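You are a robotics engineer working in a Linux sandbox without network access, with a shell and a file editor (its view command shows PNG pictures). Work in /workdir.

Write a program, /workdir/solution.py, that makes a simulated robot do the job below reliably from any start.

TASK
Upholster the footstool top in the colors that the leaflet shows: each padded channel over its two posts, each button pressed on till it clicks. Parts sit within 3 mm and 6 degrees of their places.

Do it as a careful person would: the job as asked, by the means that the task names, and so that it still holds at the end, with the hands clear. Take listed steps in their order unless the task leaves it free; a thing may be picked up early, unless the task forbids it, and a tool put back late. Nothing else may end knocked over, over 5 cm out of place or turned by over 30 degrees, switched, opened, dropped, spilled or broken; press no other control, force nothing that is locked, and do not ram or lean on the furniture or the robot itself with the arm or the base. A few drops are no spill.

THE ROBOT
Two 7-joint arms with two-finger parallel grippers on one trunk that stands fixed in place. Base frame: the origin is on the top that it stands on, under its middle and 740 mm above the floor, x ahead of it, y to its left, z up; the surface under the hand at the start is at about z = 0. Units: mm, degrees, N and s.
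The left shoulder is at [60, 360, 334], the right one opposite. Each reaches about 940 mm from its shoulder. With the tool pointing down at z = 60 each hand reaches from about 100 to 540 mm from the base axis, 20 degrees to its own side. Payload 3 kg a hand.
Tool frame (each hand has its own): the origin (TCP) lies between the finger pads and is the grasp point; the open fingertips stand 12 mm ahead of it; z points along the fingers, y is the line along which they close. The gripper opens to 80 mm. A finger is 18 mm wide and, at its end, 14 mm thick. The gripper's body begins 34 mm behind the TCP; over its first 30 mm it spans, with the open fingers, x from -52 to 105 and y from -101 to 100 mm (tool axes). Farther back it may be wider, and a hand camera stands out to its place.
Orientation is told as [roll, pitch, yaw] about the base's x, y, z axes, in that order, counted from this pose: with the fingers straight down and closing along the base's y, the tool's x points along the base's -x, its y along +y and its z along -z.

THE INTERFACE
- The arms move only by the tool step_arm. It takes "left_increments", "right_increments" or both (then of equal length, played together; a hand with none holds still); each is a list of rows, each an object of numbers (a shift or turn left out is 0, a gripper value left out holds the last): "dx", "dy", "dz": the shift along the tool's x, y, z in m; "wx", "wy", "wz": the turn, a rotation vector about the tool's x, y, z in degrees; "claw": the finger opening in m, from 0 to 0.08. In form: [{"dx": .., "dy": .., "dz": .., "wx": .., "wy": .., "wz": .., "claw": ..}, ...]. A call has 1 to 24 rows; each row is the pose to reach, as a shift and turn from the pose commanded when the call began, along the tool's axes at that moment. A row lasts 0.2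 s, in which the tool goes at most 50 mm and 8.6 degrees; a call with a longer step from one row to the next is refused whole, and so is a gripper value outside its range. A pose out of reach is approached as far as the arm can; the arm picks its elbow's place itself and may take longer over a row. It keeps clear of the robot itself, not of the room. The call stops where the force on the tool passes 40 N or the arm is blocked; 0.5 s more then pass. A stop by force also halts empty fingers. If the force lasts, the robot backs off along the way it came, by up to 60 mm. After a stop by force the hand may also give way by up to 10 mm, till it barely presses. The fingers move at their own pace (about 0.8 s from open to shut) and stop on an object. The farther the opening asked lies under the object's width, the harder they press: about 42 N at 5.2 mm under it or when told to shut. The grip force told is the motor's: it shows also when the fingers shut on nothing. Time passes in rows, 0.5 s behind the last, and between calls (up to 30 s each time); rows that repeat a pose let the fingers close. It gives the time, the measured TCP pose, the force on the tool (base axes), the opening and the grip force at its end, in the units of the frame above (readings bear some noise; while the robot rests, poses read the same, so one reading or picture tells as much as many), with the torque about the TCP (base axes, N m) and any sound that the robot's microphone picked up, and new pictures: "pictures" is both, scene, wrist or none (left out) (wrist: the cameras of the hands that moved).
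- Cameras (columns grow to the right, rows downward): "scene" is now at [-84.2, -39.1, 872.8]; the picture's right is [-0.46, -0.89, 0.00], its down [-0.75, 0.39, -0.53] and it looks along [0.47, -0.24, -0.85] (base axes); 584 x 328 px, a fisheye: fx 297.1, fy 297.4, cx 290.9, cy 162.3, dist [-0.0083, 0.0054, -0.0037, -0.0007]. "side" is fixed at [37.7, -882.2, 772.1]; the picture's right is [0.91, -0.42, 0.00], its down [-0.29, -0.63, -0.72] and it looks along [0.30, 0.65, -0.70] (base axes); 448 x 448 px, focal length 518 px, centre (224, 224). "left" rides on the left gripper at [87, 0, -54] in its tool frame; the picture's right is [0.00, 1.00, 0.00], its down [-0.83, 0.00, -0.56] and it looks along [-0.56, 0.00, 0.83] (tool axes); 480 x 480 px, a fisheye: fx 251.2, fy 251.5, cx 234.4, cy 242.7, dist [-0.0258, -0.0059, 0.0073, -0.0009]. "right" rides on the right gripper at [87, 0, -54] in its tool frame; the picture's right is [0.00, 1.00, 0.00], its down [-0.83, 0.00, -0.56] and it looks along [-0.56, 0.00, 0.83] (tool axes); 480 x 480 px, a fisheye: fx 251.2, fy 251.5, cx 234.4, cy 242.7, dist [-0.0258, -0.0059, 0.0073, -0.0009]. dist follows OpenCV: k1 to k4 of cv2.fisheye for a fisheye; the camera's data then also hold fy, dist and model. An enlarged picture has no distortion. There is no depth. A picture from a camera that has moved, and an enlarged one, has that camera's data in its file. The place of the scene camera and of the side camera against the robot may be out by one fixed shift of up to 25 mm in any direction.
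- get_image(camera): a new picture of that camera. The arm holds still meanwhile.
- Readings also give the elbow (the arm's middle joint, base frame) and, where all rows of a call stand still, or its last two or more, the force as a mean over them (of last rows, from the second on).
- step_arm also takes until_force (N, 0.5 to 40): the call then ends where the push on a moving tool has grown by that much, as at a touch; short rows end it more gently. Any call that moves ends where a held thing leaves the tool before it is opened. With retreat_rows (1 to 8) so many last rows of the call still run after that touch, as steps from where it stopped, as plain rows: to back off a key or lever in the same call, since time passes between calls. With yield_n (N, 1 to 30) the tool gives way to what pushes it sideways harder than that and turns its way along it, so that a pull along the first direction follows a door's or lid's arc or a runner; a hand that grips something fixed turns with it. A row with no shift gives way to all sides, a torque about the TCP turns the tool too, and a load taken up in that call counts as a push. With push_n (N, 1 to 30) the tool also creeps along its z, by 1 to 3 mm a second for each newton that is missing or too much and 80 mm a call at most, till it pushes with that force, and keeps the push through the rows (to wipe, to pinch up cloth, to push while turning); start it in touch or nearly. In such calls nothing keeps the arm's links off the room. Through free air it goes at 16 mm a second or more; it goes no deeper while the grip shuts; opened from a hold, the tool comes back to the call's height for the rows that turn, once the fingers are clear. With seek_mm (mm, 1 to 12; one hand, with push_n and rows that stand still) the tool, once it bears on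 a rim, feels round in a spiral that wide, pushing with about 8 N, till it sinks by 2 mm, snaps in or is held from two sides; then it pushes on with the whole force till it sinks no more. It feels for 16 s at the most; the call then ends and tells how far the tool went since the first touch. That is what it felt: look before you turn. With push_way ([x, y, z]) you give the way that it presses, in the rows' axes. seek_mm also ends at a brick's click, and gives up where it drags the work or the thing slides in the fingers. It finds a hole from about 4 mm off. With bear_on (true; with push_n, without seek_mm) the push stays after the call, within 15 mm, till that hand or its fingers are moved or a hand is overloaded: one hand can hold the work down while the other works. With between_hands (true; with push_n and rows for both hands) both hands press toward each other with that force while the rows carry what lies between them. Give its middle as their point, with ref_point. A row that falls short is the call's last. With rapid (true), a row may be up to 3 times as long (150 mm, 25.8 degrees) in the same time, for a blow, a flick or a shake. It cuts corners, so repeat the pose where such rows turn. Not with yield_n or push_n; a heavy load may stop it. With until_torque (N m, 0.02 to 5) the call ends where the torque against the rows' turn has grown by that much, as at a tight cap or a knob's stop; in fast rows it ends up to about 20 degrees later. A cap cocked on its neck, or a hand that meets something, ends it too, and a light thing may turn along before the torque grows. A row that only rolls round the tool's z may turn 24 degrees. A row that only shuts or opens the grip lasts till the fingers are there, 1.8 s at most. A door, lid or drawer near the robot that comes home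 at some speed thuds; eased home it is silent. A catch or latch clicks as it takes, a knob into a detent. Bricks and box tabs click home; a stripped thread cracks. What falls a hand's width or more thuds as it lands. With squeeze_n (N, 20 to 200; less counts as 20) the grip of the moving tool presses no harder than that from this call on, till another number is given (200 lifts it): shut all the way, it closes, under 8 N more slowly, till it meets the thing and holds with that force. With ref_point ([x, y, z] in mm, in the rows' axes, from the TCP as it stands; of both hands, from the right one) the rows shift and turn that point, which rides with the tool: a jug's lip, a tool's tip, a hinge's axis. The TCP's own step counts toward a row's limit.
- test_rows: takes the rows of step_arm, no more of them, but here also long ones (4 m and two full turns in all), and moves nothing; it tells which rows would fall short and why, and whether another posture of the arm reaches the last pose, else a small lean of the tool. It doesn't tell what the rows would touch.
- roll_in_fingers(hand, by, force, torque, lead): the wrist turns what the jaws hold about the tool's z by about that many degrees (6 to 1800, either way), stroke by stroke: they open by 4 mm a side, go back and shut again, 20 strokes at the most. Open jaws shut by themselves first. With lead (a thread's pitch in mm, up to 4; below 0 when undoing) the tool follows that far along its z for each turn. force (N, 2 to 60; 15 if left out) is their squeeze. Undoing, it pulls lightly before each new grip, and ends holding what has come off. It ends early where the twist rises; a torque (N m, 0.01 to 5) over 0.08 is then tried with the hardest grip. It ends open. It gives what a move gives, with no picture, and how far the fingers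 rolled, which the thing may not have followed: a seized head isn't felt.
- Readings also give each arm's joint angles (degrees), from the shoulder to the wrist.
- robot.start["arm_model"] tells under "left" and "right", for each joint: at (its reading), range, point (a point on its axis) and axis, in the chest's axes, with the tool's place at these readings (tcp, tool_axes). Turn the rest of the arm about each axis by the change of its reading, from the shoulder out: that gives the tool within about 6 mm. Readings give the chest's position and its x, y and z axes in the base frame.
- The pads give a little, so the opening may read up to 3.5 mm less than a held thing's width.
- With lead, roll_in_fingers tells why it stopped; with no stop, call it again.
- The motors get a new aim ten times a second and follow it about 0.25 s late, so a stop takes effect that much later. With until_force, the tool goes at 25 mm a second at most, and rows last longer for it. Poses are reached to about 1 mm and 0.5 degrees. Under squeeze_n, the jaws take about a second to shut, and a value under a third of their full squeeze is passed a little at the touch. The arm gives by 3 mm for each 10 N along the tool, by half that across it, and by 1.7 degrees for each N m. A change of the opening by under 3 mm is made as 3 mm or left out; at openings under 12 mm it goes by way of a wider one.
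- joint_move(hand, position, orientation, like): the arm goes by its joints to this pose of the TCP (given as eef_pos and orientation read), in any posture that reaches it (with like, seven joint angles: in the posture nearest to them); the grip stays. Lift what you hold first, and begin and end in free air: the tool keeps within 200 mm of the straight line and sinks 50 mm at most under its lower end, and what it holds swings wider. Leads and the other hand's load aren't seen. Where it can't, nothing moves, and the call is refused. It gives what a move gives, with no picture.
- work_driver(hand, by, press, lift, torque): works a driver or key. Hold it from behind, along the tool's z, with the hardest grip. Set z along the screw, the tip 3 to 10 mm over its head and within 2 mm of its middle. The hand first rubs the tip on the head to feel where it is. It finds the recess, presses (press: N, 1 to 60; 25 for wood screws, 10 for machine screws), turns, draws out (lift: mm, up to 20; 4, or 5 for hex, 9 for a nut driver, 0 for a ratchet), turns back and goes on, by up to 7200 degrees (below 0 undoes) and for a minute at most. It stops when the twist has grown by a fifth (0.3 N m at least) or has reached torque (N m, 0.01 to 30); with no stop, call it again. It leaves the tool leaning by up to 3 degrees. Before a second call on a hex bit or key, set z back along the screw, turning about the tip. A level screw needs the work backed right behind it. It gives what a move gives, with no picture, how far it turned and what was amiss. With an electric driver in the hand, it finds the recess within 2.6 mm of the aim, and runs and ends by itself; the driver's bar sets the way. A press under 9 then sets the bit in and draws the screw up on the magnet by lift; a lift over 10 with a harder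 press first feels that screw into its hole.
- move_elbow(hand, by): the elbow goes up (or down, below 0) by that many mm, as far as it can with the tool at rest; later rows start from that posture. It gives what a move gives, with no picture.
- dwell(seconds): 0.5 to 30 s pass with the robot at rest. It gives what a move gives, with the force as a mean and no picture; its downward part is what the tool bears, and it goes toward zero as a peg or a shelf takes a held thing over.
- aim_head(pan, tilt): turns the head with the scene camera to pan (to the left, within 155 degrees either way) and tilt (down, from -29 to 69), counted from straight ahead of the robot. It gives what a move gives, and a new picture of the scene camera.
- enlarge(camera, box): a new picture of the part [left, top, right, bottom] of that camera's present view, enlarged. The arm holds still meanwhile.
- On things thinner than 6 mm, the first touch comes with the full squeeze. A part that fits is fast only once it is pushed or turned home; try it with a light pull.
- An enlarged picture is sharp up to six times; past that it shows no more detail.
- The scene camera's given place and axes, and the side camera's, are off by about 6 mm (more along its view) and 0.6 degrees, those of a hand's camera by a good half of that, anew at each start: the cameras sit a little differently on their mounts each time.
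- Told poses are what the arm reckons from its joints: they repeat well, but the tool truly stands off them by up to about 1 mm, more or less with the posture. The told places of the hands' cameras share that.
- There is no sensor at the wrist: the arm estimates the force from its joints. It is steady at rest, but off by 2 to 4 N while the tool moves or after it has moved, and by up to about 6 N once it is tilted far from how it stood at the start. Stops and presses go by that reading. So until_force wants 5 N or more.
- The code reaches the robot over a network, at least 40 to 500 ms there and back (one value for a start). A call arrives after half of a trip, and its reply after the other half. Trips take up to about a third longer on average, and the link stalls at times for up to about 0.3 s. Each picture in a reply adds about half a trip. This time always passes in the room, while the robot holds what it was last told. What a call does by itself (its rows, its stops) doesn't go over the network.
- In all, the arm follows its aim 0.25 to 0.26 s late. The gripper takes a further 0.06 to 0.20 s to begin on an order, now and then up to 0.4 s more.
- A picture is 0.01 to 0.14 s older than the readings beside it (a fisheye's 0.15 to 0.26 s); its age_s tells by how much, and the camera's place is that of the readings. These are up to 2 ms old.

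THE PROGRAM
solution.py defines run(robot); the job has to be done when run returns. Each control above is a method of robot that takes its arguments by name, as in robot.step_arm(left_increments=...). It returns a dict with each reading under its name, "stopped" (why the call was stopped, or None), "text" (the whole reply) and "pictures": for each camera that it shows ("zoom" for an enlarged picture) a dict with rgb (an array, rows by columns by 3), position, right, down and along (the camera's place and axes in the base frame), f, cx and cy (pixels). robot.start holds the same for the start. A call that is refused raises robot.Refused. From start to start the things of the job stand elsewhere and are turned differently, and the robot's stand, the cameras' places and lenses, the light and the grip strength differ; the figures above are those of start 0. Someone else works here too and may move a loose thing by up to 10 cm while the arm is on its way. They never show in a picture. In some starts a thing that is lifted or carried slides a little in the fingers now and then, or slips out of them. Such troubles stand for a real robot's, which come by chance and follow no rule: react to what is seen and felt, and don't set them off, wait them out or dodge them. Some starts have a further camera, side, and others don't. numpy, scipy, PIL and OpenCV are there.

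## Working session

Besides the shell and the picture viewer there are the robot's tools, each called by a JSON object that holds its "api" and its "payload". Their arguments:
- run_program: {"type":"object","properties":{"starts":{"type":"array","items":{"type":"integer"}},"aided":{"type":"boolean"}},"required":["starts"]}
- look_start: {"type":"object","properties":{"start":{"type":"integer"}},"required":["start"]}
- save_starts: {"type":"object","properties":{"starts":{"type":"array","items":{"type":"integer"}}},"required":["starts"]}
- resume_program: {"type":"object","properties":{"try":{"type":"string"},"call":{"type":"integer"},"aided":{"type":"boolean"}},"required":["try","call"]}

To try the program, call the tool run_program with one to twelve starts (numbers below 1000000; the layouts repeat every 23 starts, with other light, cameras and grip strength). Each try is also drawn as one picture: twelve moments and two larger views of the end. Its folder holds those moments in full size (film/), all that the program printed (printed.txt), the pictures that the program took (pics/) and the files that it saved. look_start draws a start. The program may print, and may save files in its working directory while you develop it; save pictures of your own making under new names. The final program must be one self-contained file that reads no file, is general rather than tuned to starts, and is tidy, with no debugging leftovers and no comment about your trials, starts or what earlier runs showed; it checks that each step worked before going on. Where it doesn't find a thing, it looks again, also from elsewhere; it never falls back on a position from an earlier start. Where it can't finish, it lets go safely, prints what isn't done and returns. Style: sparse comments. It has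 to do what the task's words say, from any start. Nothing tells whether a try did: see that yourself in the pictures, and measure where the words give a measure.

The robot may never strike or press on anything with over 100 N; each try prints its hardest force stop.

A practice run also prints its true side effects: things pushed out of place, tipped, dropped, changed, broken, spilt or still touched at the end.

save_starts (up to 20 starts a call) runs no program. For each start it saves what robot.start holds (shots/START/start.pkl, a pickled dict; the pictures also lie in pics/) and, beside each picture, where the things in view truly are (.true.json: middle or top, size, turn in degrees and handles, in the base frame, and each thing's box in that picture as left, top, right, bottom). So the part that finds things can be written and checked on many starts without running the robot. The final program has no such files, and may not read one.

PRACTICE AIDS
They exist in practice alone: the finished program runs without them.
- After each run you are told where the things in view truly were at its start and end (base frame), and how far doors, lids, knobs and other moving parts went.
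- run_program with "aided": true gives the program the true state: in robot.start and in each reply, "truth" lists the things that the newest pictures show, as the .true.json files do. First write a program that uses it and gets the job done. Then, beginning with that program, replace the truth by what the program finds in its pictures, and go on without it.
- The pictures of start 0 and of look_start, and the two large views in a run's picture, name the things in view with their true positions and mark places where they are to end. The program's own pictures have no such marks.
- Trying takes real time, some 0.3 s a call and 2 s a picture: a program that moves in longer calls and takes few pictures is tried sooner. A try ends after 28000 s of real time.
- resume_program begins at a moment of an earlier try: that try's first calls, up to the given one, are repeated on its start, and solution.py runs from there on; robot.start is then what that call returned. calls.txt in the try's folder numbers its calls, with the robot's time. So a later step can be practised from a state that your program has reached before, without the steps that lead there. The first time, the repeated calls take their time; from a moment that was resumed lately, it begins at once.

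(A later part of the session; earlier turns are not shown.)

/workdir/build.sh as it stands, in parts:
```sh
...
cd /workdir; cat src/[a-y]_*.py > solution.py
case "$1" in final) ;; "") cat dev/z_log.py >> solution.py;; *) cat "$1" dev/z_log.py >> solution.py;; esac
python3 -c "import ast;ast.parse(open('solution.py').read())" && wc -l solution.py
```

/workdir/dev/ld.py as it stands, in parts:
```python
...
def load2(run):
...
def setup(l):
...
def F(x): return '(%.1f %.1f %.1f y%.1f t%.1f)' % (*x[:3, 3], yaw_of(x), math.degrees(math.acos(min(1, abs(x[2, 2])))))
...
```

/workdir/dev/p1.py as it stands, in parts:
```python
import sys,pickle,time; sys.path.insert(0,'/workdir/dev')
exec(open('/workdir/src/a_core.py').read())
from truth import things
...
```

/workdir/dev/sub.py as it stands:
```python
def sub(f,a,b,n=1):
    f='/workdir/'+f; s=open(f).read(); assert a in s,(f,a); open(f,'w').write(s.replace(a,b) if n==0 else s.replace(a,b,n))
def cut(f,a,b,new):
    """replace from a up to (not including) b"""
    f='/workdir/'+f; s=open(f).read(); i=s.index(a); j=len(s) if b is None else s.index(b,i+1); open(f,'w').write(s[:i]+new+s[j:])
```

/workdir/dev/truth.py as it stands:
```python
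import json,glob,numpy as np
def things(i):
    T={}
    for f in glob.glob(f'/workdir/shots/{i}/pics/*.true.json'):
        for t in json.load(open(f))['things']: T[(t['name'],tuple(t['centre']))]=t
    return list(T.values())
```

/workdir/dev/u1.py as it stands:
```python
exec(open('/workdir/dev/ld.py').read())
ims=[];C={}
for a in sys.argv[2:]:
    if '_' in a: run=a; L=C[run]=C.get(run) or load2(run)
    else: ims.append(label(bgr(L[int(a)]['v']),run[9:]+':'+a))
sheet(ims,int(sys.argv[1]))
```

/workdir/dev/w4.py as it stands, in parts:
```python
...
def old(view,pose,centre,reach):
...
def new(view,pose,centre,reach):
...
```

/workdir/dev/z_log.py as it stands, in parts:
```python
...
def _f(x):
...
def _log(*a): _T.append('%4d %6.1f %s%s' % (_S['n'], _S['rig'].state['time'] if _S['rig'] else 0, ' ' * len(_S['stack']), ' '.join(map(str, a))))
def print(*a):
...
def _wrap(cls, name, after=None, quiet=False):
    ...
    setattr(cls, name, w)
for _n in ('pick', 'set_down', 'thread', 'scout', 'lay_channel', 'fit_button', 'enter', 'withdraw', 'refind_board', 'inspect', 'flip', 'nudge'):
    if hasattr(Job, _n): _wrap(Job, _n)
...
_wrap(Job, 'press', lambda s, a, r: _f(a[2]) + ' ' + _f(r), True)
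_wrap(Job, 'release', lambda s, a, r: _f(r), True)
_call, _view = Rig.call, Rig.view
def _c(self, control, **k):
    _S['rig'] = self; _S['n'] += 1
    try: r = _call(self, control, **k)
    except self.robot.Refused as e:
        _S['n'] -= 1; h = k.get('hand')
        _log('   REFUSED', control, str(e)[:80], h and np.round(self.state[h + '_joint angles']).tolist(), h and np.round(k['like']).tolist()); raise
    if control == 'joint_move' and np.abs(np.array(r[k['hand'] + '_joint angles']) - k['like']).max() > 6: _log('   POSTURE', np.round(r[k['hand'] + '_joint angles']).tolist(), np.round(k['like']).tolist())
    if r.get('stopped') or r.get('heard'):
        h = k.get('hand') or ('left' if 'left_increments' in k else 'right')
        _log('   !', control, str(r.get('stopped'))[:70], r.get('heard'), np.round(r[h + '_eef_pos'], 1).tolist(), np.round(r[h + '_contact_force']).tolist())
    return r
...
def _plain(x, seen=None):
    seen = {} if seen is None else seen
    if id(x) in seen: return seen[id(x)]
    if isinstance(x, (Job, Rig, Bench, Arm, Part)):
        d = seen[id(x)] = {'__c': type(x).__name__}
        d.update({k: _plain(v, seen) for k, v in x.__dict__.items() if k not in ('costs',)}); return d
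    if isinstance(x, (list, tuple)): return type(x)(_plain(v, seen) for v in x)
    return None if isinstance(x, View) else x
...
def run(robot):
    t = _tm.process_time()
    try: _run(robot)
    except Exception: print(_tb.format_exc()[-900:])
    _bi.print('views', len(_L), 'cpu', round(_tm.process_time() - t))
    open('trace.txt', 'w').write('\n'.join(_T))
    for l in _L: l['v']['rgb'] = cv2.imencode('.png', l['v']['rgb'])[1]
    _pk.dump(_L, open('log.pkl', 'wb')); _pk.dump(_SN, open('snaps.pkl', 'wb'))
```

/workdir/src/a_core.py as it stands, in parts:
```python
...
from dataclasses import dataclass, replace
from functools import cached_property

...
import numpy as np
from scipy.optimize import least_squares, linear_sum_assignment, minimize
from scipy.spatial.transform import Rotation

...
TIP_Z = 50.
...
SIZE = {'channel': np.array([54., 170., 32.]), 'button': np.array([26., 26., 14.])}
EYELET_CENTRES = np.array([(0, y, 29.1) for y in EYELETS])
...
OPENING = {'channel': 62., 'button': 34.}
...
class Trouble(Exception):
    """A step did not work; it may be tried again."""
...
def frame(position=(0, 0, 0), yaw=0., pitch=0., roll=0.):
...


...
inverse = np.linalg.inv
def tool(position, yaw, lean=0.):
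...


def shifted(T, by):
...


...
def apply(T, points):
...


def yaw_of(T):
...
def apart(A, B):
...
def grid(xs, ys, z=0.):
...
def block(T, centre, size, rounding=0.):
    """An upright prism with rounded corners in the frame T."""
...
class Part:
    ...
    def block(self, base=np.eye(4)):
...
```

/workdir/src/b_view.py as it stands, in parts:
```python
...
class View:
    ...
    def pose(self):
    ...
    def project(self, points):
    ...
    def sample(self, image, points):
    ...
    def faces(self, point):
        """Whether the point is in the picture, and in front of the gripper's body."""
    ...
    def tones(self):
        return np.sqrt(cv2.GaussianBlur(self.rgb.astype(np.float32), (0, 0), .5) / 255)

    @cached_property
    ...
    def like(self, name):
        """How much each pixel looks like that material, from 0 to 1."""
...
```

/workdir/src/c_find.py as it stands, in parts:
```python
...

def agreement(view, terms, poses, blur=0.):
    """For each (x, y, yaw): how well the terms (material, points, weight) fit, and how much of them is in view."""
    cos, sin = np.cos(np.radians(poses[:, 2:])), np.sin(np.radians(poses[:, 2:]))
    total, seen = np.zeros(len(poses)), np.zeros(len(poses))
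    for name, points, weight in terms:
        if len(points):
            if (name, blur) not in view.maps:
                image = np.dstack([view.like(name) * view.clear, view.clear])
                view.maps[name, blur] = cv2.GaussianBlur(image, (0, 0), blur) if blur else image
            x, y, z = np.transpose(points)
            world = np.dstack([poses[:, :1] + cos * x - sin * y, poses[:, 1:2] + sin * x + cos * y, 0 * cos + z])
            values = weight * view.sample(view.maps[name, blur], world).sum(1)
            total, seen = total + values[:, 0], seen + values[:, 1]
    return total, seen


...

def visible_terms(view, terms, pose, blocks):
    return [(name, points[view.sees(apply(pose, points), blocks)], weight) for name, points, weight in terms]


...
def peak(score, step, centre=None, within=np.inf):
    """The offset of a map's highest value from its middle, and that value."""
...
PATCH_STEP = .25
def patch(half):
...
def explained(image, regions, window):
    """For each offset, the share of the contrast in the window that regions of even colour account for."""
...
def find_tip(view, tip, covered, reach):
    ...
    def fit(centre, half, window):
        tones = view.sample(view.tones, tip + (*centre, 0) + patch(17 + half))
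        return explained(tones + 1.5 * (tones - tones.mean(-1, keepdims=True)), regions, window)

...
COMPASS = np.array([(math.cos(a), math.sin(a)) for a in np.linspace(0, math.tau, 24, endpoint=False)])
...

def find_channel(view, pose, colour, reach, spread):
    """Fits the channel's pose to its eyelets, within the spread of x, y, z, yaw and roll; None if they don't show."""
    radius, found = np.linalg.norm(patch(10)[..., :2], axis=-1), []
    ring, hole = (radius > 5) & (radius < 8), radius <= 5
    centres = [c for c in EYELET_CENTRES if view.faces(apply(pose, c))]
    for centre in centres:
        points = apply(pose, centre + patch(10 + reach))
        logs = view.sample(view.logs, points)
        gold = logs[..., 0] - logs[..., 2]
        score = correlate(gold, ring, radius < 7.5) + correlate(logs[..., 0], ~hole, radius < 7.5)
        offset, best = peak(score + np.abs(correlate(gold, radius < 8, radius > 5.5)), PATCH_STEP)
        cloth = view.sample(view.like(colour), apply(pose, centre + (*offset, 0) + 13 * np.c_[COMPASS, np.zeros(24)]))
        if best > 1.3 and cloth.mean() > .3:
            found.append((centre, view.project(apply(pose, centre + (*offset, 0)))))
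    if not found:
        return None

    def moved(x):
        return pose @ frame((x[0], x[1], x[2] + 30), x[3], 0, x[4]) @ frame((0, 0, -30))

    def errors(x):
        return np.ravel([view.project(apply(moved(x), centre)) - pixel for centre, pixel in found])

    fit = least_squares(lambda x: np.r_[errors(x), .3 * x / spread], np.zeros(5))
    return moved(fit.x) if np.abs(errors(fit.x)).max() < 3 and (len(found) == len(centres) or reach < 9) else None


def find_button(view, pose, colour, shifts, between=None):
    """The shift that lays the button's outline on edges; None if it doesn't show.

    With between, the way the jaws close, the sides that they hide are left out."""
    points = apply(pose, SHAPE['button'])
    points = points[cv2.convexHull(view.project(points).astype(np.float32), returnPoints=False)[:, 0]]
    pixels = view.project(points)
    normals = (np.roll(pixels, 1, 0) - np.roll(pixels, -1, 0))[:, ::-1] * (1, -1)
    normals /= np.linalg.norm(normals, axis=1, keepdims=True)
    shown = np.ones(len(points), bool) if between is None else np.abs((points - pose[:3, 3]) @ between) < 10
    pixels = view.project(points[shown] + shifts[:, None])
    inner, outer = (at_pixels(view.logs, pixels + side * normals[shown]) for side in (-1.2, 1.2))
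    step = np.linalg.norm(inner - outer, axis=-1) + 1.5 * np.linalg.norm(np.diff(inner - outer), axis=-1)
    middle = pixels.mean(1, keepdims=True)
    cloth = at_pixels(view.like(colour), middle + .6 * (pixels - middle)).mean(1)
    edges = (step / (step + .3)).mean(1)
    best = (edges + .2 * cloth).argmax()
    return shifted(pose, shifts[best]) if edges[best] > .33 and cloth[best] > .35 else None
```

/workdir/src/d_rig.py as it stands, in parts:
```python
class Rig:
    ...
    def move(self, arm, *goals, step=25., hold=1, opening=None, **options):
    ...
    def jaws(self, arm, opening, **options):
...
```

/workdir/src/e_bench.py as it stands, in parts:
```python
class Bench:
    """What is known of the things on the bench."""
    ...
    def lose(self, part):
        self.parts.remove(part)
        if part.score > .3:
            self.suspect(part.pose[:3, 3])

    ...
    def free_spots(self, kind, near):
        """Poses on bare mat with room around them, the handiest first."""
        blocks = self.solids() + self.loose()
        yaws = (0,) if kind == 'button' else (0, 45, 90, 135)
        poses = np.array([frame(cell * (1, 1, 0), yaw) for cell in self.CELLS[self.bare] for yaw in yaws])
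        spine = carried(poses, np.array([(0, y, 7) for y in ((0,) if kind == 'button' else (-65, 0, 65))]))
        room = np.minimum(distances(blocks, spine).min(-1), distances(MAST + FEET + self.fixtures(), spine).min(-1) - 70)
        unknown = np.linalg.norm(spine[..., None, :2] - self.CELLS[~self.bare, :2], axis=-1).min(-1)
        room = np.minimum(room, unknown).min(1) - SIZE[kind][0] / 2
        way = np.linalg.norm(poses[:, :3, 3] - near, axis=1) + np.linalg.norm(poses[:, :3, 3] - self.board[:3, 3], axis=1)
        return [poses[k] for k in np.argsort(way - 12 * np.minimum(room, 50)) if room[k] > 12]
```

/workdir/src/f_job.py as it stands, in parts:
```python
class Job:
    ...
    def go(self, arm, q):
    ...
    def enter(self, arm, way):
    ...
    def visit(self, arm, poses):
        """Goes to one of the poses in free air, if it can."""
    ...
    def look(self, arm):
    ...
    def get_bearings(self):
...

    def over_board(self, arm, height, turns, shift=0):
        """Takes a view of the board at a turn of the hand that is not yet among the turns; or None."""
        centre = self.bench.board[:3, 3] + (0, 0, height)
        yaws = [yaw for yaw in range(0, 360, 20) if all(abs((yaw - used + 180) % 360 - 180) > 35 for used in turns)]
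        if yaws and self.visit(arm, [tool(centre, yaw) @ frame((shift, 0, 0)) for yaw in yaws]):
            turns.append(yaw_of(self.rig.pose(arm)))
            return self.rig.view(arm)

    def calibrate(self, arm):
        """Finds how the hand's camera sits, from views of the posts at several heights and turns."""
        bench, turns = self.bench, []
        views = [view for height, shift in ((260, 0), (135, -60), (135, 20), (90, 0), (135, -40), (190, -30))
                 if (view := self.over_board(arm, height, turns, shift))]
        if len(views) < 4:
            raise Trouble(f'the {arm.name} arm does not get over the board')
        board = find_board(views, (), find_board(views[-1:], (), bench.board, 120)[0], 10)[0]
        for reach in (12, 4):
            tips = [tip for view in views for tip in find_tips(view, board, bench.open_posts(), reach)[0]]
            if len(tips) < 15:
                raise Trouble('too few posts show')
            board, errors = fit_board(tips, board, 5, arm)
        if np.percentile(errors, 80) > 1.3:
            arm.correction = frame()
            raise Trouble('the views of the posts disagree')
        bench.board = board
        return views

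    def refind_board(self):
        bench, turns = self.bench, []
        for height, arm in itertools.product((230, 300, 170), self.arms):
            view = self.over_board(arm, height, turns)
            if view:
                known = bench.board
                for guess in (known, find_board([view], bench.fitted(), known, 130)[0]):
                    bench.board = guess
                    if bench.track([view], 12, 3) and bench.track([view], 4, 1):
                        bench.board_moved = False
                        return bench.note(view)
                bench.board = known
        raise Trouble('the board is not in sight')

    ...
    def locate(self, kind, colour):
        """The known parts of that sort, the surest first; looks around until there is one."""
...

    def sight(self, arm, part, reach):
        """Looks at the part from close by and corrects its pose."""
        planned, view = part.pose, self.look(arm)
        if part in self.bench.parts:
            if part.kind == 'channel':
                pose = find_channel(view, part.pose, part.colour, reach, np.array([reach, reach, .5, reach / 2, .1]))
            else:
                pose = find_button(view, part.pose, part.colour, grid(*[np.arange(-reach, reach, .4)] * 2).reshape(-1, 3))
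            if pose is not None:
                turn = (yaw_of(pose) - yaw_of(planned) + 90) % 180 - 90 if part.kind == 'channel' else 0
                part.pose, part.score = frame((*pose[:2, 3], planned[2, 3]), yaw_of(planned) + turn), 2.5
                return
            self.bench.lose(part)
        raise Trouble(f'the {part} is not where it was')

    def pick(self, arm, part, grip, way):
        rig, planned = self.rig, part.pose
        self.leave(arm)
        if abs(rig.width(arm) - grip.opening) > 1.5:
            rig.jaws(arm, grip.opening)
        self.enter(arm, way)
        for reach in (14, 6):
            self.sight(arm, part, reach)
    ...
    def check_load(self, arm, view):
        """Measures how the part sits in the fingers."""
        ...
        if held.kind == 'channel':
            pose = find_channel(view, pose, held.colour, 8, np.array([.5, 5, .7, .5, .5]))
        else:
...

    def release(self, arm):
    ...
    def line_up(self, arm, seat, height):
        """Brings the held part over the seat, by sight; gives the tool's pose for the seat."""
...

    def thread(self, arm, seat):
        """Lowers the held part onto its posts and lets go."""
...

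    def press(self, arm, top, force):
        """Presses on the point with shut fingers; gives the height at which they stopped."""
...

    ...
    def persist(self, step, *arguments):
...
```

View /workdir/v/a.png

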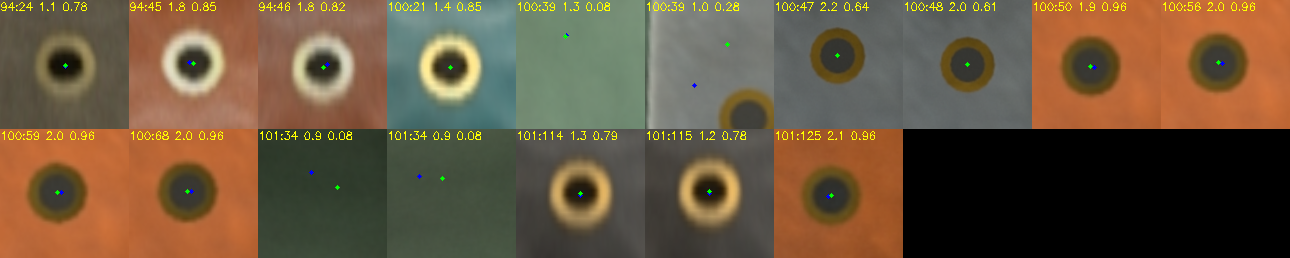

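```bash
cd /workdir && export OMP_NUM_THREADS=1 OPENBLAS_NUM_THREADS=1; cat > dev/w5.py <<'E'
exec(open('/workdir/dev/w4.py').read().split('R=[];')[0])
L=load2('020_start100')
for i in (50,51,46,47,48):
    l=L[i]; v=setup(l)
    if l['held']: pose=v.tool@l['held'][2]; col=l['held'][1]
    else: p=min([p for p in l['parts'] if p[0]=='channel'],key=lambda p:apart(p[2],v.tool)); pose=p[2]; col=p[1]
    for c in EYELET_CENTRES:
        o,s=old(v,pose,c,6); print(i,col,F(pose),v.faces(apply(pose,c)),o,round(s,2),new(v,pose,c,6),v.sample(v.like(col), apply(pose, c + (*o, 0) + 13 * np.c_[COMPASS, np.zeros(24)])).mean(),v.sample(v.chroma, apply(pose, c + (*o, 0) + 13 * np.c_[COMPASS, np.zeros(24)])).mean(0))
E
python3 dev/w5.py; python3 dev/u1.py 3 020_start100 45 46 47; grep -n "view 4[0-7] " -A1 runs/020_start100/trace.txt | cut -c1-120
```

```text
50 orange (439.5 -248.0 0.0 y135.5 t0.0) True [-0.5   0.75] 1.95 (array([-1.5,  0.5]), np.float64(0.9564699222095822)) 1.0 [ 0.7496508 -0.3726877]
50 orange (439.5 -248.0 0.0 y135.5 t0.0) True [-0.75  0.25] 2.04 (array([-0.75,  0.25]), np.float64(0.9640998283689474)) 1.0 [ 0.77348894 -0.47024512]
51 orange (439.7 -248.9 0.0 y135.7 t0.0) True [-1.  -0.5] 2.39 (array([-1. , -0.5]), np.float64(0.9580082259137817)) 0.99985695 [ 0.7221667  -0.29014066]
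51 orange (439.7 -248.9 0.0 y135.7 t0.0) True [ 0.  -0.5] 1.98 (array([ 0. , -0.5]), np.float64(0.9681100703799319)) 1.0 [ 0.77940184 -0.4850764 ]
46 grey (386.8 -362.2 -0.0 y-119.3 t0.1) True [-0.25  0.  ] 2.77 (array([-0.25,  0.  ]), np.float64(0.8804769610339709)) 1.0 [0.16397114 0.13551766]
46 grey (386.8 -362.2 -0.0 y-119.3 t0.1) True [-0.25  0.5 ] 2.47 (array([0. , 0.5]), np.float64(0.8594766636942001)) 1.0 [0.15054196 0.150155  ]
47 grey (237.0 -228.5 69.3 y50.8 t0.3) True [-0.25 -2.25] 2.15 (array([-0.25, -2.25]), np.float64(0.636603406585218)) 0.97319955 [0.13381764 0.18883944]
47 grey (237.0 -228.5 69.3 y50.8 t0.3) True [0.25 0.25] 2.29 (array([0. , 0.5]), np.float64(0.8349026278471434)) 1.0 [0.1632918  0.15757212]
48 grey (236.1 -229.2 58.5 y50.5 t0.3) True [0. 0.] 2.05 (array([0., 0.]), np.float64(0.6053443247223294)) 0.9813213 [0.13553841 0.1887266 ]
48 grey (236.1 -229.2 58.5 y50.5 t0.3) True [0.   0.25] 2.23 (array([-0.25,  0.25]), np.float64(0.8450336533151317)) 1.0 [0.1638925  0.15578437]
121: 181  347.9   view 40 (106.3 48.6 211.8 y97.0 t0.1)
122- 181  347.9  scout
123: 186  357.5   view 41 (-242.7 -179.7 246.4 y-171.6 t0.1)
124- 186  357.5  scout
125: 191  367.4   view 42 (102.3 104.8 245.3 y-123.3 t0.1)
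126- 191  367.4  scout
127: 197  381.7   view 43 (-209.5 -570.5 252.1 y-67.8 t0.2)
128- 197  381.7  pick right grey channel(390.4 -365.4 0.0 y60.3 t0.0)0.20 grip0/25/0 way0.3(412.1 -377.8 31.0 y-29.7 t0.
--
130: 202  390.9    view 44 (412.4 -377.8 105.4 y-29.8 t0.0)
131- 202  390.9   sight -> grey channel(386.8 -362.2 0.0 y60.4 t0.0)2.50
132: 204  394.3    view 45 (407.8 -374.6 56.6 y-29.8 t0.1)
133- 204  394.3   sight -> grey channel(386.8 -362.2 0.0 y60.5 t0.0)2.50
134: 207  399.7   view 46 (409.0 -374.6 31.1 y-29.3 t0.1)
135- 207  399.7   check_load -> grey channel(25.4 0.3 30.9 y90.0 t0.1)1.00
--
139: 215  413.6   view 47 (217.3 -212.3 100.1 y140.8 t0.4)
140- 215  413.6   check_load -> grey channel(27.5 0.3 29.9 y90.3 t0.7)1.00
```

View /workdir/v/a.png

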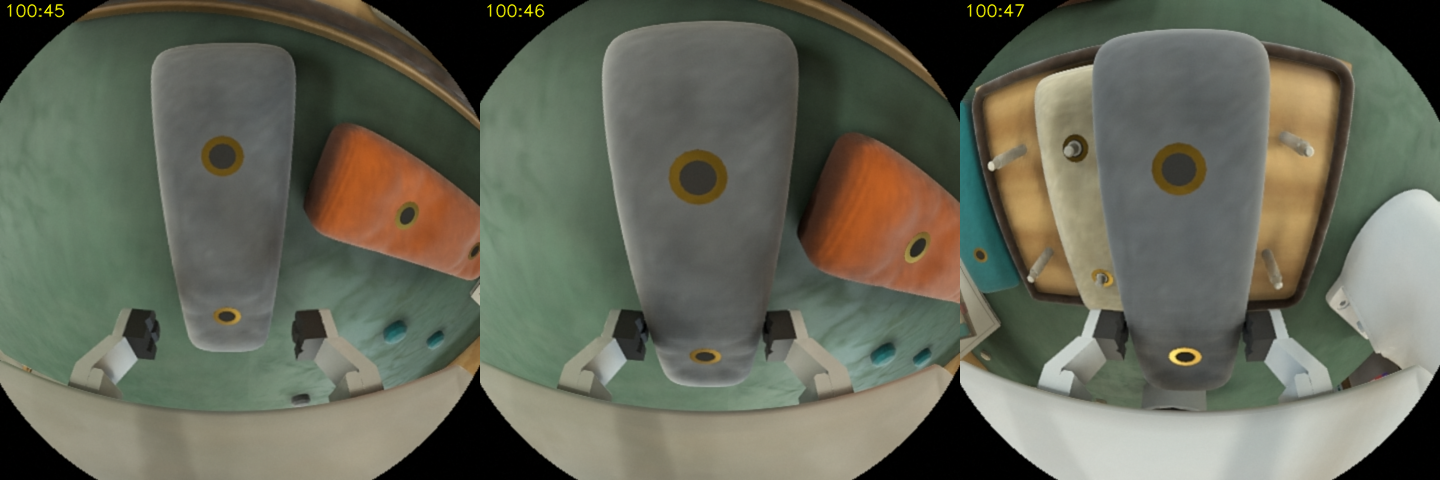

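```bash
cd /workdir && export OMP_NUM_THREADS=1 OPENBLAS_NUM_THREADS=1; python3 - <<'E'
exec(open('dev/sub.py').read())
cut('src/c_find.py','def agreement(','def visible_terms','''def agreement(view, terms, poses, maps):
    """For each (x, y, yaw): how well the terms (material, points, weight) fit, and how much of them is in view."""
    cos, sin = np.cos(np.radians(poses[:, 2:])), np.sin(np.radians(poses[:, 2:]))
    total, seen = np.zeros(len(poses)), np.zeros(len(poses))
    for name, points, weight in terms:
        if len(points):
            x, y, z = np.transpose(points)
            world = np.dstack([poses[:, :1] + cos * x - sin * y, poses[:, 1:2] + sin * x + cos * y, 0 * cos + z])
            values = weight * view.sample(maps(view, name), world).sum(1)
            total, seen = total + values[:, 0], seen + values[:, 1]
    return total, seen


def search(sights, ranges, origin=None, least=.6):
    """The pose within the ranges of x, y and yaw at which the terms fit best in all (view, terms); and that fit.

    A pose loses if less than the least share of the terms is in view."""
    origin = frame() if origin is None else origin
    weight = sum(len(points) * w for _, terms in sights for _, points, w in terms) / len(sights) + 1e-9

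    def fit(local, blur):
        maps = cache(lambda view, name: cv2.GaussianBlur(np.dstack([view.like(name) * view.clear, view.clear]), (0, 0), blur))
        poses = np.c_[apply(origin, local * [1, 1, 0])[:, :2], local[:, 2] + yaw_of(origin)]
        total, seen = sum(np.hstack([agreement(view, terms, chunk, maps) for chunk in np.array_split(poses, 1 + len(poses) // 8000)])
                          for view, terms in sights)
        return total / np.maximum(seen, least * weight)

    poses = np.array(list(itertools.product(*ranges)), float)
    best = poses[np.argsort(-fit(poses, 3.))[:12]]
    step = np.array([r[1] - r[0] if len(r) > 1 else 0 for r in ranges], float)
    around = np.array(list(itertools.product((0, -1, 1), repeat=3)))
    for share, blur in ((.5, 2.), (.5, 2.), (.25, 1.), (.25, 1.), (.12, 1.), (.12, 1.), (.06, 1.)):
        tries = best[:, None] + around * step * share
        scores = fit(tries.reshape(-1, 3), blur).reshape(len(best), -1)
        best = tries[np.arange(len(best)), scores.argmax(1)]
    x, y, yaw = best[scores.max(1).argmax()]
    return origin @ frame((x, y, 0), yaw), scores.max()


''')
sub('src/a_core.py','import cached_property','import cache, cached_property')
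sub('src/c_find.py',"""        tones = view.sample(view.tones, tip + (*centre, 0) + patch(17 + half))
        return explained(tones + 1.5 * (tones - tones.mean(-1, keepdims=True)), regions, window)""","""        return explained(view.sample(view.tones, tip + (*centre, 0) + patch(17 + half)), regions, window)""")
sub('src/b_view.py',"""        return np.sqrt(cv2.GaussianBlur(self.rgb.astype(np.float32), (0, 0), .5) / 255)
""","""        \"\"\"Colours in which hue counts for more than lightness.\"\"\"
        tones = np.sqrt(cv2.GaussianBlur(self.rgb.astype(np.float32), (0, 0), .5) / 255)
        return tones + 1.5 * (tones - tones.mean(-1, keepdims=True))
""")
sub('src/c_find.py','def find_channel(','''def find_eyelet(view, pose, reach):
    """The eyelet that shows near the origin of that frame: its middle, its size against the expected, and the fit."""
    radius = np.linalg.norm(patch(11)[..., :2], axis=-1)

    def fit(offset, size, half):
        tones = view.sample(view.tones, apply(pose, (*offset, 0) + size * patch(11 + half)))
        shift, score = peak(explained(tones, [radius < 4.9, radius < 7.9], radius < 11), PATCH_STEP)
        return score, size, offset + size * shift

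    rough = fit(np.zeros(2), 1, reach)[2]
    score, size, offset = max((fit(rough, size, 1.5) for size in np.arange(.8, 1.2, .02)), key=lambda f: f[0])
    return apply(pose, (*offset, 0)), size, score


def find_channel(''')
E
cat > dev/w6.py <<'E'
exec(open('/workdir/dev/ld.py').read())
R=[]
for s in (94,95,100,101):
    L=load2('020_start%d'%s)
    for i,l in enumerate(L):
        if not('pick' in l['tag'] or 'thread' in l['tag']) or 'lay_channel' not in l['tag']: continue
        v=setup(l)
        if l['held']: pose=v.tool@l['held'][2]; col=l['held'][1]
        else:
            P=[p for p in l['parts'] if p[0]=='channel']
            if not P: continue
            p=min(P,key=lambda p:apart(p[2],v.tool)); pose=p[2]; col=p[1]
        for c in EYELET_CENTRES:
            if v.faces(apply(pose,c)):
                t=time.time(); p,size,sc=find_eyelet(v,pose@frame(c),8); t=time.time()-t
                R.append((s,i,'thread' in l['tag'],np.linalg.norm(p-v.eye),size,sc,t))
        v.maps={}; [v.__dict__.pop(k,0) for k in('logs','tones','chroma')]
R=np.array(R); R=R[R[:,5]>.5]; np.set_printoptions(suppress=True,linewidth=150)
for th in (0,1):
  for a,b in ((0,90),(90,125),(125,150),(150,300)):
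    r=R[(R[:,2]==th)&(R[:,3]>a)&(R[:,3]<=b)]
    if len(r): print(th,a,b,len(r),np.percentile(r[:,4],[0,10,50,90,100]).round(2),np.percentile(r[:,5],[0,10,50]).round(2),r[:,6].mean().round(2))
print(R[(np.abs(R[:,4]-1)>.05)].round(2))
E
python3 dev/w6.py
```

```text
0 0 90 29 [0.92 0.94 0.94 0.96 0.96] [0.95 0.97 0.98] 0.25
0 90 125 30 [0.92 0.92 0.94 0.94 0.96] [0.89 0.96 0.97] 0.24
0 125 150 47 [0.8  0.92 0.94 0.96 0.96] [0.84 0.87 0.96] 0.24
0 150 300 46 [0.88 0.9  0.94 0.96 1.  ] [0.88 0.89 0.95] 0.24
1 0 90 41 [0.86 0.94 0.94 0.94 0.96] [0.97 0.97 0.98] 0.24
1 90 125 2 [0.98 0.98 1.   1.02 1.02] [0.84 0.84 0.84] 0.24
1 125 150 39 [0.9  0.92 0.94 0.96 0.96] [0.8  0.86 0.9 ] 0.24
[[ 94.    16.     0.   ...   0.94   0.91   0.23]
 [ 94.    16.     0.   ...   0.94   0.96   0.22]
 [ 94.    17.     0.   ...   0.94   0.91   0.23]
 ...
 [101.   128.     1.   ...   0.92   0.9    0.24]
 [101.   129.     1.   ...   0.94   0.97   0.25]
 [101.   129.     1.   ...   0.9    0.9    0.24]]
```

```bash
cd /workdir && export OMP_NUM_THREADS=1 OPENBLAS_NUM_THREADS=1; python3 - <<'E'
exec(open('dev/sub.py').read())
sub('src/c_find.py','[radius < 4.9, radius < 7.9], radius < 11)','[radius < 4.6, radius < 7.45], radius < 11)')
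sub('src/c_find.py','np.arange(.8, 1.2, .02)','np.arange(.8, 1.2, .025)')
cut('src/c_find.py','def find_channel(','def find_button','''def find_channel(view, pose, colour, reach, spreads):
    """Fits the channel to its eyelets, within the first spread of x, y, z, yaw and pitch that will do; or None."""
    centres, found = [c for c in EYELET_CENTRES if view.faces(apply(pose, c))], []
    for centre in centres:
        point, size, score = find_eyelet(view, pose @ frame(centre), reach)
        cloth = view.sample(view.like(colour), point + 13 * COMPASS @ pose[:3, :2].T)
        if score > .65 and cloth.mean() > .3:
            found.append((centre, view.project(point), np.linalg.norm(point - view.eye) / size))
    if not found or len(found) < len(centres) and reach > 9:
        return None

    def moved(x):
        return pose @ frame((x[0], x[1], x[2] + 30), x[3], 0, x[4]) @ frame((0, 0, -30))

    def errors(x):
        points = [(apply(moved(x), centre), pixel, depth) for centre, pixel, depth in found]
        return np.ravel([(*(view.project(p) - pixel), 1500 / depth * math.log(np.linalg.norm(p - view.eye) / depth))
                         for p, pixel, depth in points])

    for spread, allowed in zip(spreads, (1.1, 3)[-len(spreads):]):
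        x = least_squares(lambda x: np.r_[errors(x), .3 * x / spread], np.zeros(5)).x
        if np.abs(errors(x)).max() < allowed:
            return moved(x)
    return None


''')
sub('src/f_job.py','np.array([reach, reach, .5, reach / 2, .1]))','[(reach, reach, .5, reach / 2, .1)])')
sub('src/f_job.py','np.array([.5, 5, .7, .5, .5]))','[(.3, 5, .2, .3, .1), (.3, 5, 3, .3, 4)])')
cut('src/f_job.py','    def sight(','    def pick','''    def sight(self, arm, part, reach):
        """Looks at the part from close by and corrects its pose."""
        planned, view = part.pose, self.look(arm)
        for guess in (planned, part.pose) if part in self.bench.parts else ():
            if part.kind == 'channel':
                pose = find_channel(view, guess, part.colour, reach, [(reach, reach, .5, reach / 2, .1)])
            else:
                pose = find_button(view, guess, part.colour, grid(*[np.arange(-reach, reach, .4)] * 2).reshape(-1, 3))
            if pose is not None:
                turn = (yaw_of(pose) - yaw_of(planned) + 90) % 180 - 90 if part.kind == 'channel' else 0
                part.pose, part.score = frame((*pose[:2, 3], planned[2, 3]), yaw_of(planned) + turn), 2.5
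                return
        self.bench.lose(part)
        raise Trouble(f'the {part} is not where it was')

''')
sub('src/e_bench.py','''        self.parts.remove(part)
        if part.score > .3:''','''        self.parts = [p for p in self.parts if p is not part]
        if part.score > .3:''')
cut('src/f_job.py','    def thread(','    def press','''    def lower(self, arm, aim, enough):
        """Lowers the held part till it bears on something; tells whether its underside got down to that height."""
        rig, last = self.rig, np.inf
        for force in (7, 9, 12, 15):
            now = rig.pose(arm)
            start = shifted(aim, (0, 0, now[2, 3] - aim[2, 3])) if force == 7 else now
            rig.move(arm, start, shifted(start, (0, 0, aim[2, 3] - 1 - start[2, 3])), step=3, until_force=force)
            height = (rig.pose(arm) @ arm.held.pose)[2, 3]
            if height < enough or height > last - .4:
                break
            last = height
        return height < enough

    def thread(self, arm, seat):
        """Lowers the held part onto its posts and lets go."""
        rig, bench, held = self.rig, self.bench, arm.held
        way = self.way(arm, bench.board @ seat, held, OPENING[held.kind], placing=True)
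        if not way:
            raise Trouble(f'the {held} cannot be brought to its place in this grip')
        self.enter(arm, way)
        seat = seat @ frame(yaw=yaw_of(inverse(bench.board) @ way.goal @ held.pose))
        height, threaded = (TIP_Z + 8, 38) if held.kind == 'channel' else (TIP_Z + 24, 46.5)
        for miss in (0, 2, -2, 4, -4):
            aim = self.line_up(arm, seat, height)
            aim = shifted(aim, miss * (aim @ held.pose)[:3, 1])
            arm.way_out = [shifted(aim, (0, 0, 70))]
            rig.move(arm, shifted(aim, (0, 0, TIP_Z + 6 - seat[2, 3])), step=8, hold=0)
            if self.lower(arm, aim, threaded):
                return self.release(arm)
            rig.move(arm, shifted(aim, (0, 0, height - seat[2, 3])), step=10, hold=2)
        raise Trouble(f'the {held} does not go on')

''')
cut('src/f_job.py','    def over_board(','    def calibrate','''    def view_over(self, arm, spot, height, turns, shift=0, gap=35):
        """Takes a view from over the spot, with the hand turned by the gap from all earlier turns; or None."""
        yaws = [yaw for yaw in range(0, 360, 20) if all(abs((yaw - used + 180) % 360 - 180) > gap for used in turns)]
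        if yaws and self.visit(arm, [tool((*spot[:2], height), yaw) @ frame((shift, 0, 0)) for yaw in yaws]):
            turns.append(yaw_of(self.rig.pose(arm)))
            return self.rig.view(arm)

    def survey(self, spot):
        """Views of the spot from different sides."""
        views, turns = [], []
        arms = sorted(self.arms, key=lambda arm: apart(self.rig.pose(arm), frame(spot)))
        for arm, (height, gap) in itertools.product(arms, [(185, 75)] * 3 + [(260, 45)] * 2):
            if len(views) < 3 and (view := self.view_over(arm, spot, height, turns, 20, gap)):
                views.append(view)
        return views

''')
sub('src/f_job.py','self.over_board(arm, height, turns, shift)','self.view_over(arm, bench.board[:3, 3], height, turns, shift)')
sub('src/f_job.py','self.over_board(arm, height, turns)','self.view_over(arm, bench.board[:3, 3], height, turns)')
sub('src/e_bench.py',"unknown = np.linalg.norm(spine[..., None, :2] - self.CELLS[~self.bare, :2], axis=-1).min(-1)","unknown = KDTree(self.CELLS[~self.bare]).query(spine)[0]")
sub('src/a_core.py','from scipy.spatial.transform','from scipy.spatial import KDTree\nfrom scipy.spatial.transform')
sub('src/a_core.py',', minimize','')
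sub('dev/z_log.py',"    except self.robot.Refused as e:","    except Slipped as e:\n        _log('   SLIP', control, str(self.state.get('stopped'))[:90], self.state.get('heard'), _f(e.spot), k.get('position') and _f(np.array(k['position']))); raise\n    except self.robot.Refused as e:")
sub('dev/z_log.py',"'cpu', round(_tm.process_time() - t))","'cpu', round(_tm.process_time() - t), 'MB', __import__('resource').getrusage(0).ru_maxrss // 1000)")
sub('dev/z_log.py',"'inspect', 'flip', 'nudge'","'inspect', 'flip', 'nudge', 'survey'")
sub('dev/z_log.py',"_wrap(Job, 'release'","_wrap(Job, 'lower', lambda s, a, r: _f(s.rig.pose(a[0]) @ a[0].held.pose), True)\n_wrap(Job, 'release'")
E
cat > dev/w7.py <<'E'
exec(open('/workdir/dev/ld.py').read())
for s in (94,95,100,101):
    L=load2('020_start%d'%s)
    for i,l in enumerate(L):
        if 'thread' not in l['tag'] or 'lay_channel' not in l['tag']: continue
        v=setup(l); pose=v.tool@l['held'][2]
        if L[i-1]['held'] and 'thread' in L[i-1]['tag']: continue
        a=find_channel(v,pose,l['held'][1],8,[(.3, 5, .2, .3, .1), (.3, 5, 3, .3, 4)])
        print(s,i,F(l['held'][2]),a is not None and F(inverse(v.tool)@a))
E
python3 dev/w7.py
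cat > dev/x_drop.py <<'E'


def _work(self):
    self.get_bearings()
    rig, bench = self.rig, self.bench
    r = np.random.default_rng(int(abs(bench.board[0, 3]) * 1000))
    laid = int(r.integers(0, 4))
    for slot in range(laid): self.persist(self.lay_channel, slot)
    def drop(kind, colour, mode):
        part, plan = next(((p, plan) for p in self.locate(kind, colour) if (plan := self.plan(p, bench.seat(kind, 2)))), (None, None))
        if not plan: return
        arm, grip, way, _ = plan
        self.pick(arm, part, grip, way)
        for _ in range(30):
            if mode == 'board':
                spot = apply(bench.board, (r.uniform(-135, 135), r.uniform(-70, 70) * (1 if kind == 'channel' else 1.5), 92 if kind == 'channel' else 105))
                poses = [frame(spot, yaw_of(bench.board) + r.uniform(-35, 35) + t) @ inverse(arm.held.pose) for t in (0, 180)]
            else:
                spot = bench.free_spots(kind, rig.pose(arm)[:3, 3])[r.integers(20)][:3, 3]
                poses = [frame(spot + (0, 0, 150), t, *((0, r.uniform(80, 95)) if kind == 'button' else (0, 0))) @ frame(pitch=r.uniform(70, 100) * (kind == 'channel')) @ inverse(arm.held.pose) for t in range(0, 360, 45)]
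                if kind == 'button': poses = [tool(spot + (0, 0, 125), t, r.uniform(80, 95)) for t in range(0, 360, 45)]
            if self.visit(arm, poses): break
        at = rig.pose(arm) @ arm.held.pose
        arm.held = None
        rig.jaws(arm, 80)
        rig.move(arm, shifted(rig.pose(arm), (0, 0, 70)), step=25)
        views = self.survey(at[:3, 3])
        ts = [t for t in rig.state['truth'] if kind in t['name']]
        old = [t for t in self.before if kind in t['name']]
        ts = [t for t in ts if all(np.linalg.norm(np.subtract(t['centre'], o['centre'])) > 8 for o in old)]
        t = min(ts, key=lambda t: np.linalg.norm(np.subtract(t['centre'], at[:3, 3]))) if ts else None
        print('DROP', mode, kind, colour, _f(at), [v.n for v in views], t and (t['centre'], t['yaw'], t['tilt']))
        if t:
            self.before.append(t)
            self.extra.append(block(frame((*t['centre'][:2], 0), t['yaw']), (0, 0, 0), (*(SIZE[kind][:2] + 10), 2 * t['foot_top_z'][1])))
    self.extra = []
    fixtures = bench.fixtures
    Bench.fixtures = lambda b, f=Bench.fixtures: f(b) + self.extra
    self.before = [t for l in _L for t in l['truth'] or []]
    for k, slot in enumerate(range(laid, 4)):
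        self.before += [t for l in _L for t in l['truth'] or []]
        self.persist(drop, 'channel', self.design[0][slot], 'board' if k == 0 or k == 2 else 'tilt')
    for k in range(7):
        self.before += [t for l in _L for t in l['truth'] or []]
        self.persist(drop, 'button', self.design[1][(k * 3) % 8], 'tilt' if k % 3 == 0 else 'board')
Job.work = _work
Job.withdraw = lambda s: None
E
sed -i 's/        for _ in range(8):\n            try/XX/' src/f_job.py; sed -i "s/if k not in ('costs',)/if k not in ('costs', 'before')/" dev/z_log.py; ./build.sh dev/x_drop.py
(while true; do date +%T; free -m | sed -n 2p; ps -eo pcpu,rss,comm --sort=-rss | head -4 | tail -3; sleep 60; done > v/mem.txt 2>&1 &) 
```

```text
94 19 (-0.6 -0.2 30.8 y90.0 t0.1) (-0.6 -0.3 30.8 y90.0 t0.1)
94 25 (0.5 -0.2 30.7 y89.9 t0.0) (0.5 -0.3 30.8 y90.0 t0.0)
94 31 (0.0 -0.2 31.5 y90.0 t0.1) (0.0 -0.1 31.6 y90.2 t0.1)
94 47 (-1.4 0.2 30.9 y90.1 t0.0) (-0.9 -0.3 30.9 y89.8 t0.0)
95 19 (-0.4 -0.1 30.7 y90.2 t0.1) (-0.4 -0.1 30.8 y90.2 t0.0)
95 25 (0.4 -0.1 31.3 y90.1 t0.1) (0.3 -0.1 31.4 y90.2 t0.1)
95 31 (-0.2 -0.1 30.6 y90.1 t0.1) (-0.2 -0.2 30.6 y90.3 t0.1)
95 42 (-0.8 -0.1 30.8 y90.2 t0.1) (-0.6 -0.1 30.7 y90.2 t0.0)
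95 52 (0.4 -0.2 31.3 y89.9 t0.0) (0.4 -0.3 31.3 y89.7 t0.0)
100 36 (0.6 -0.1 30.6 y90.1 t0.2) (0.5 -0.1 30.7 y90.1 t0.2)
100 47 (25.4 0.3 30.9 y90.0 t0.1) (24.4 0.3 32.6 y90.0 t3.8)
101 19 (0.1 -0.1 30.9 y89.8 t0.2) (0.1 -0.1 30.9 y89.8 t0.2)
101 31 (0.3 -0.1 30.8 y89.8 t0.1) (0.3 -0.1 30.9 y89.8 t0.1)
101 114 (-0.4 -0.1 30.5 y89.8 t0.3) (-0.4 0.0 30.5 y90.0 t0.3)
101 128 (-0.5 0.0 30.9 y90.0 t0.0) (-0.3 -0.1 30.8 y89.8 t0.0)
1818 solution.py
```

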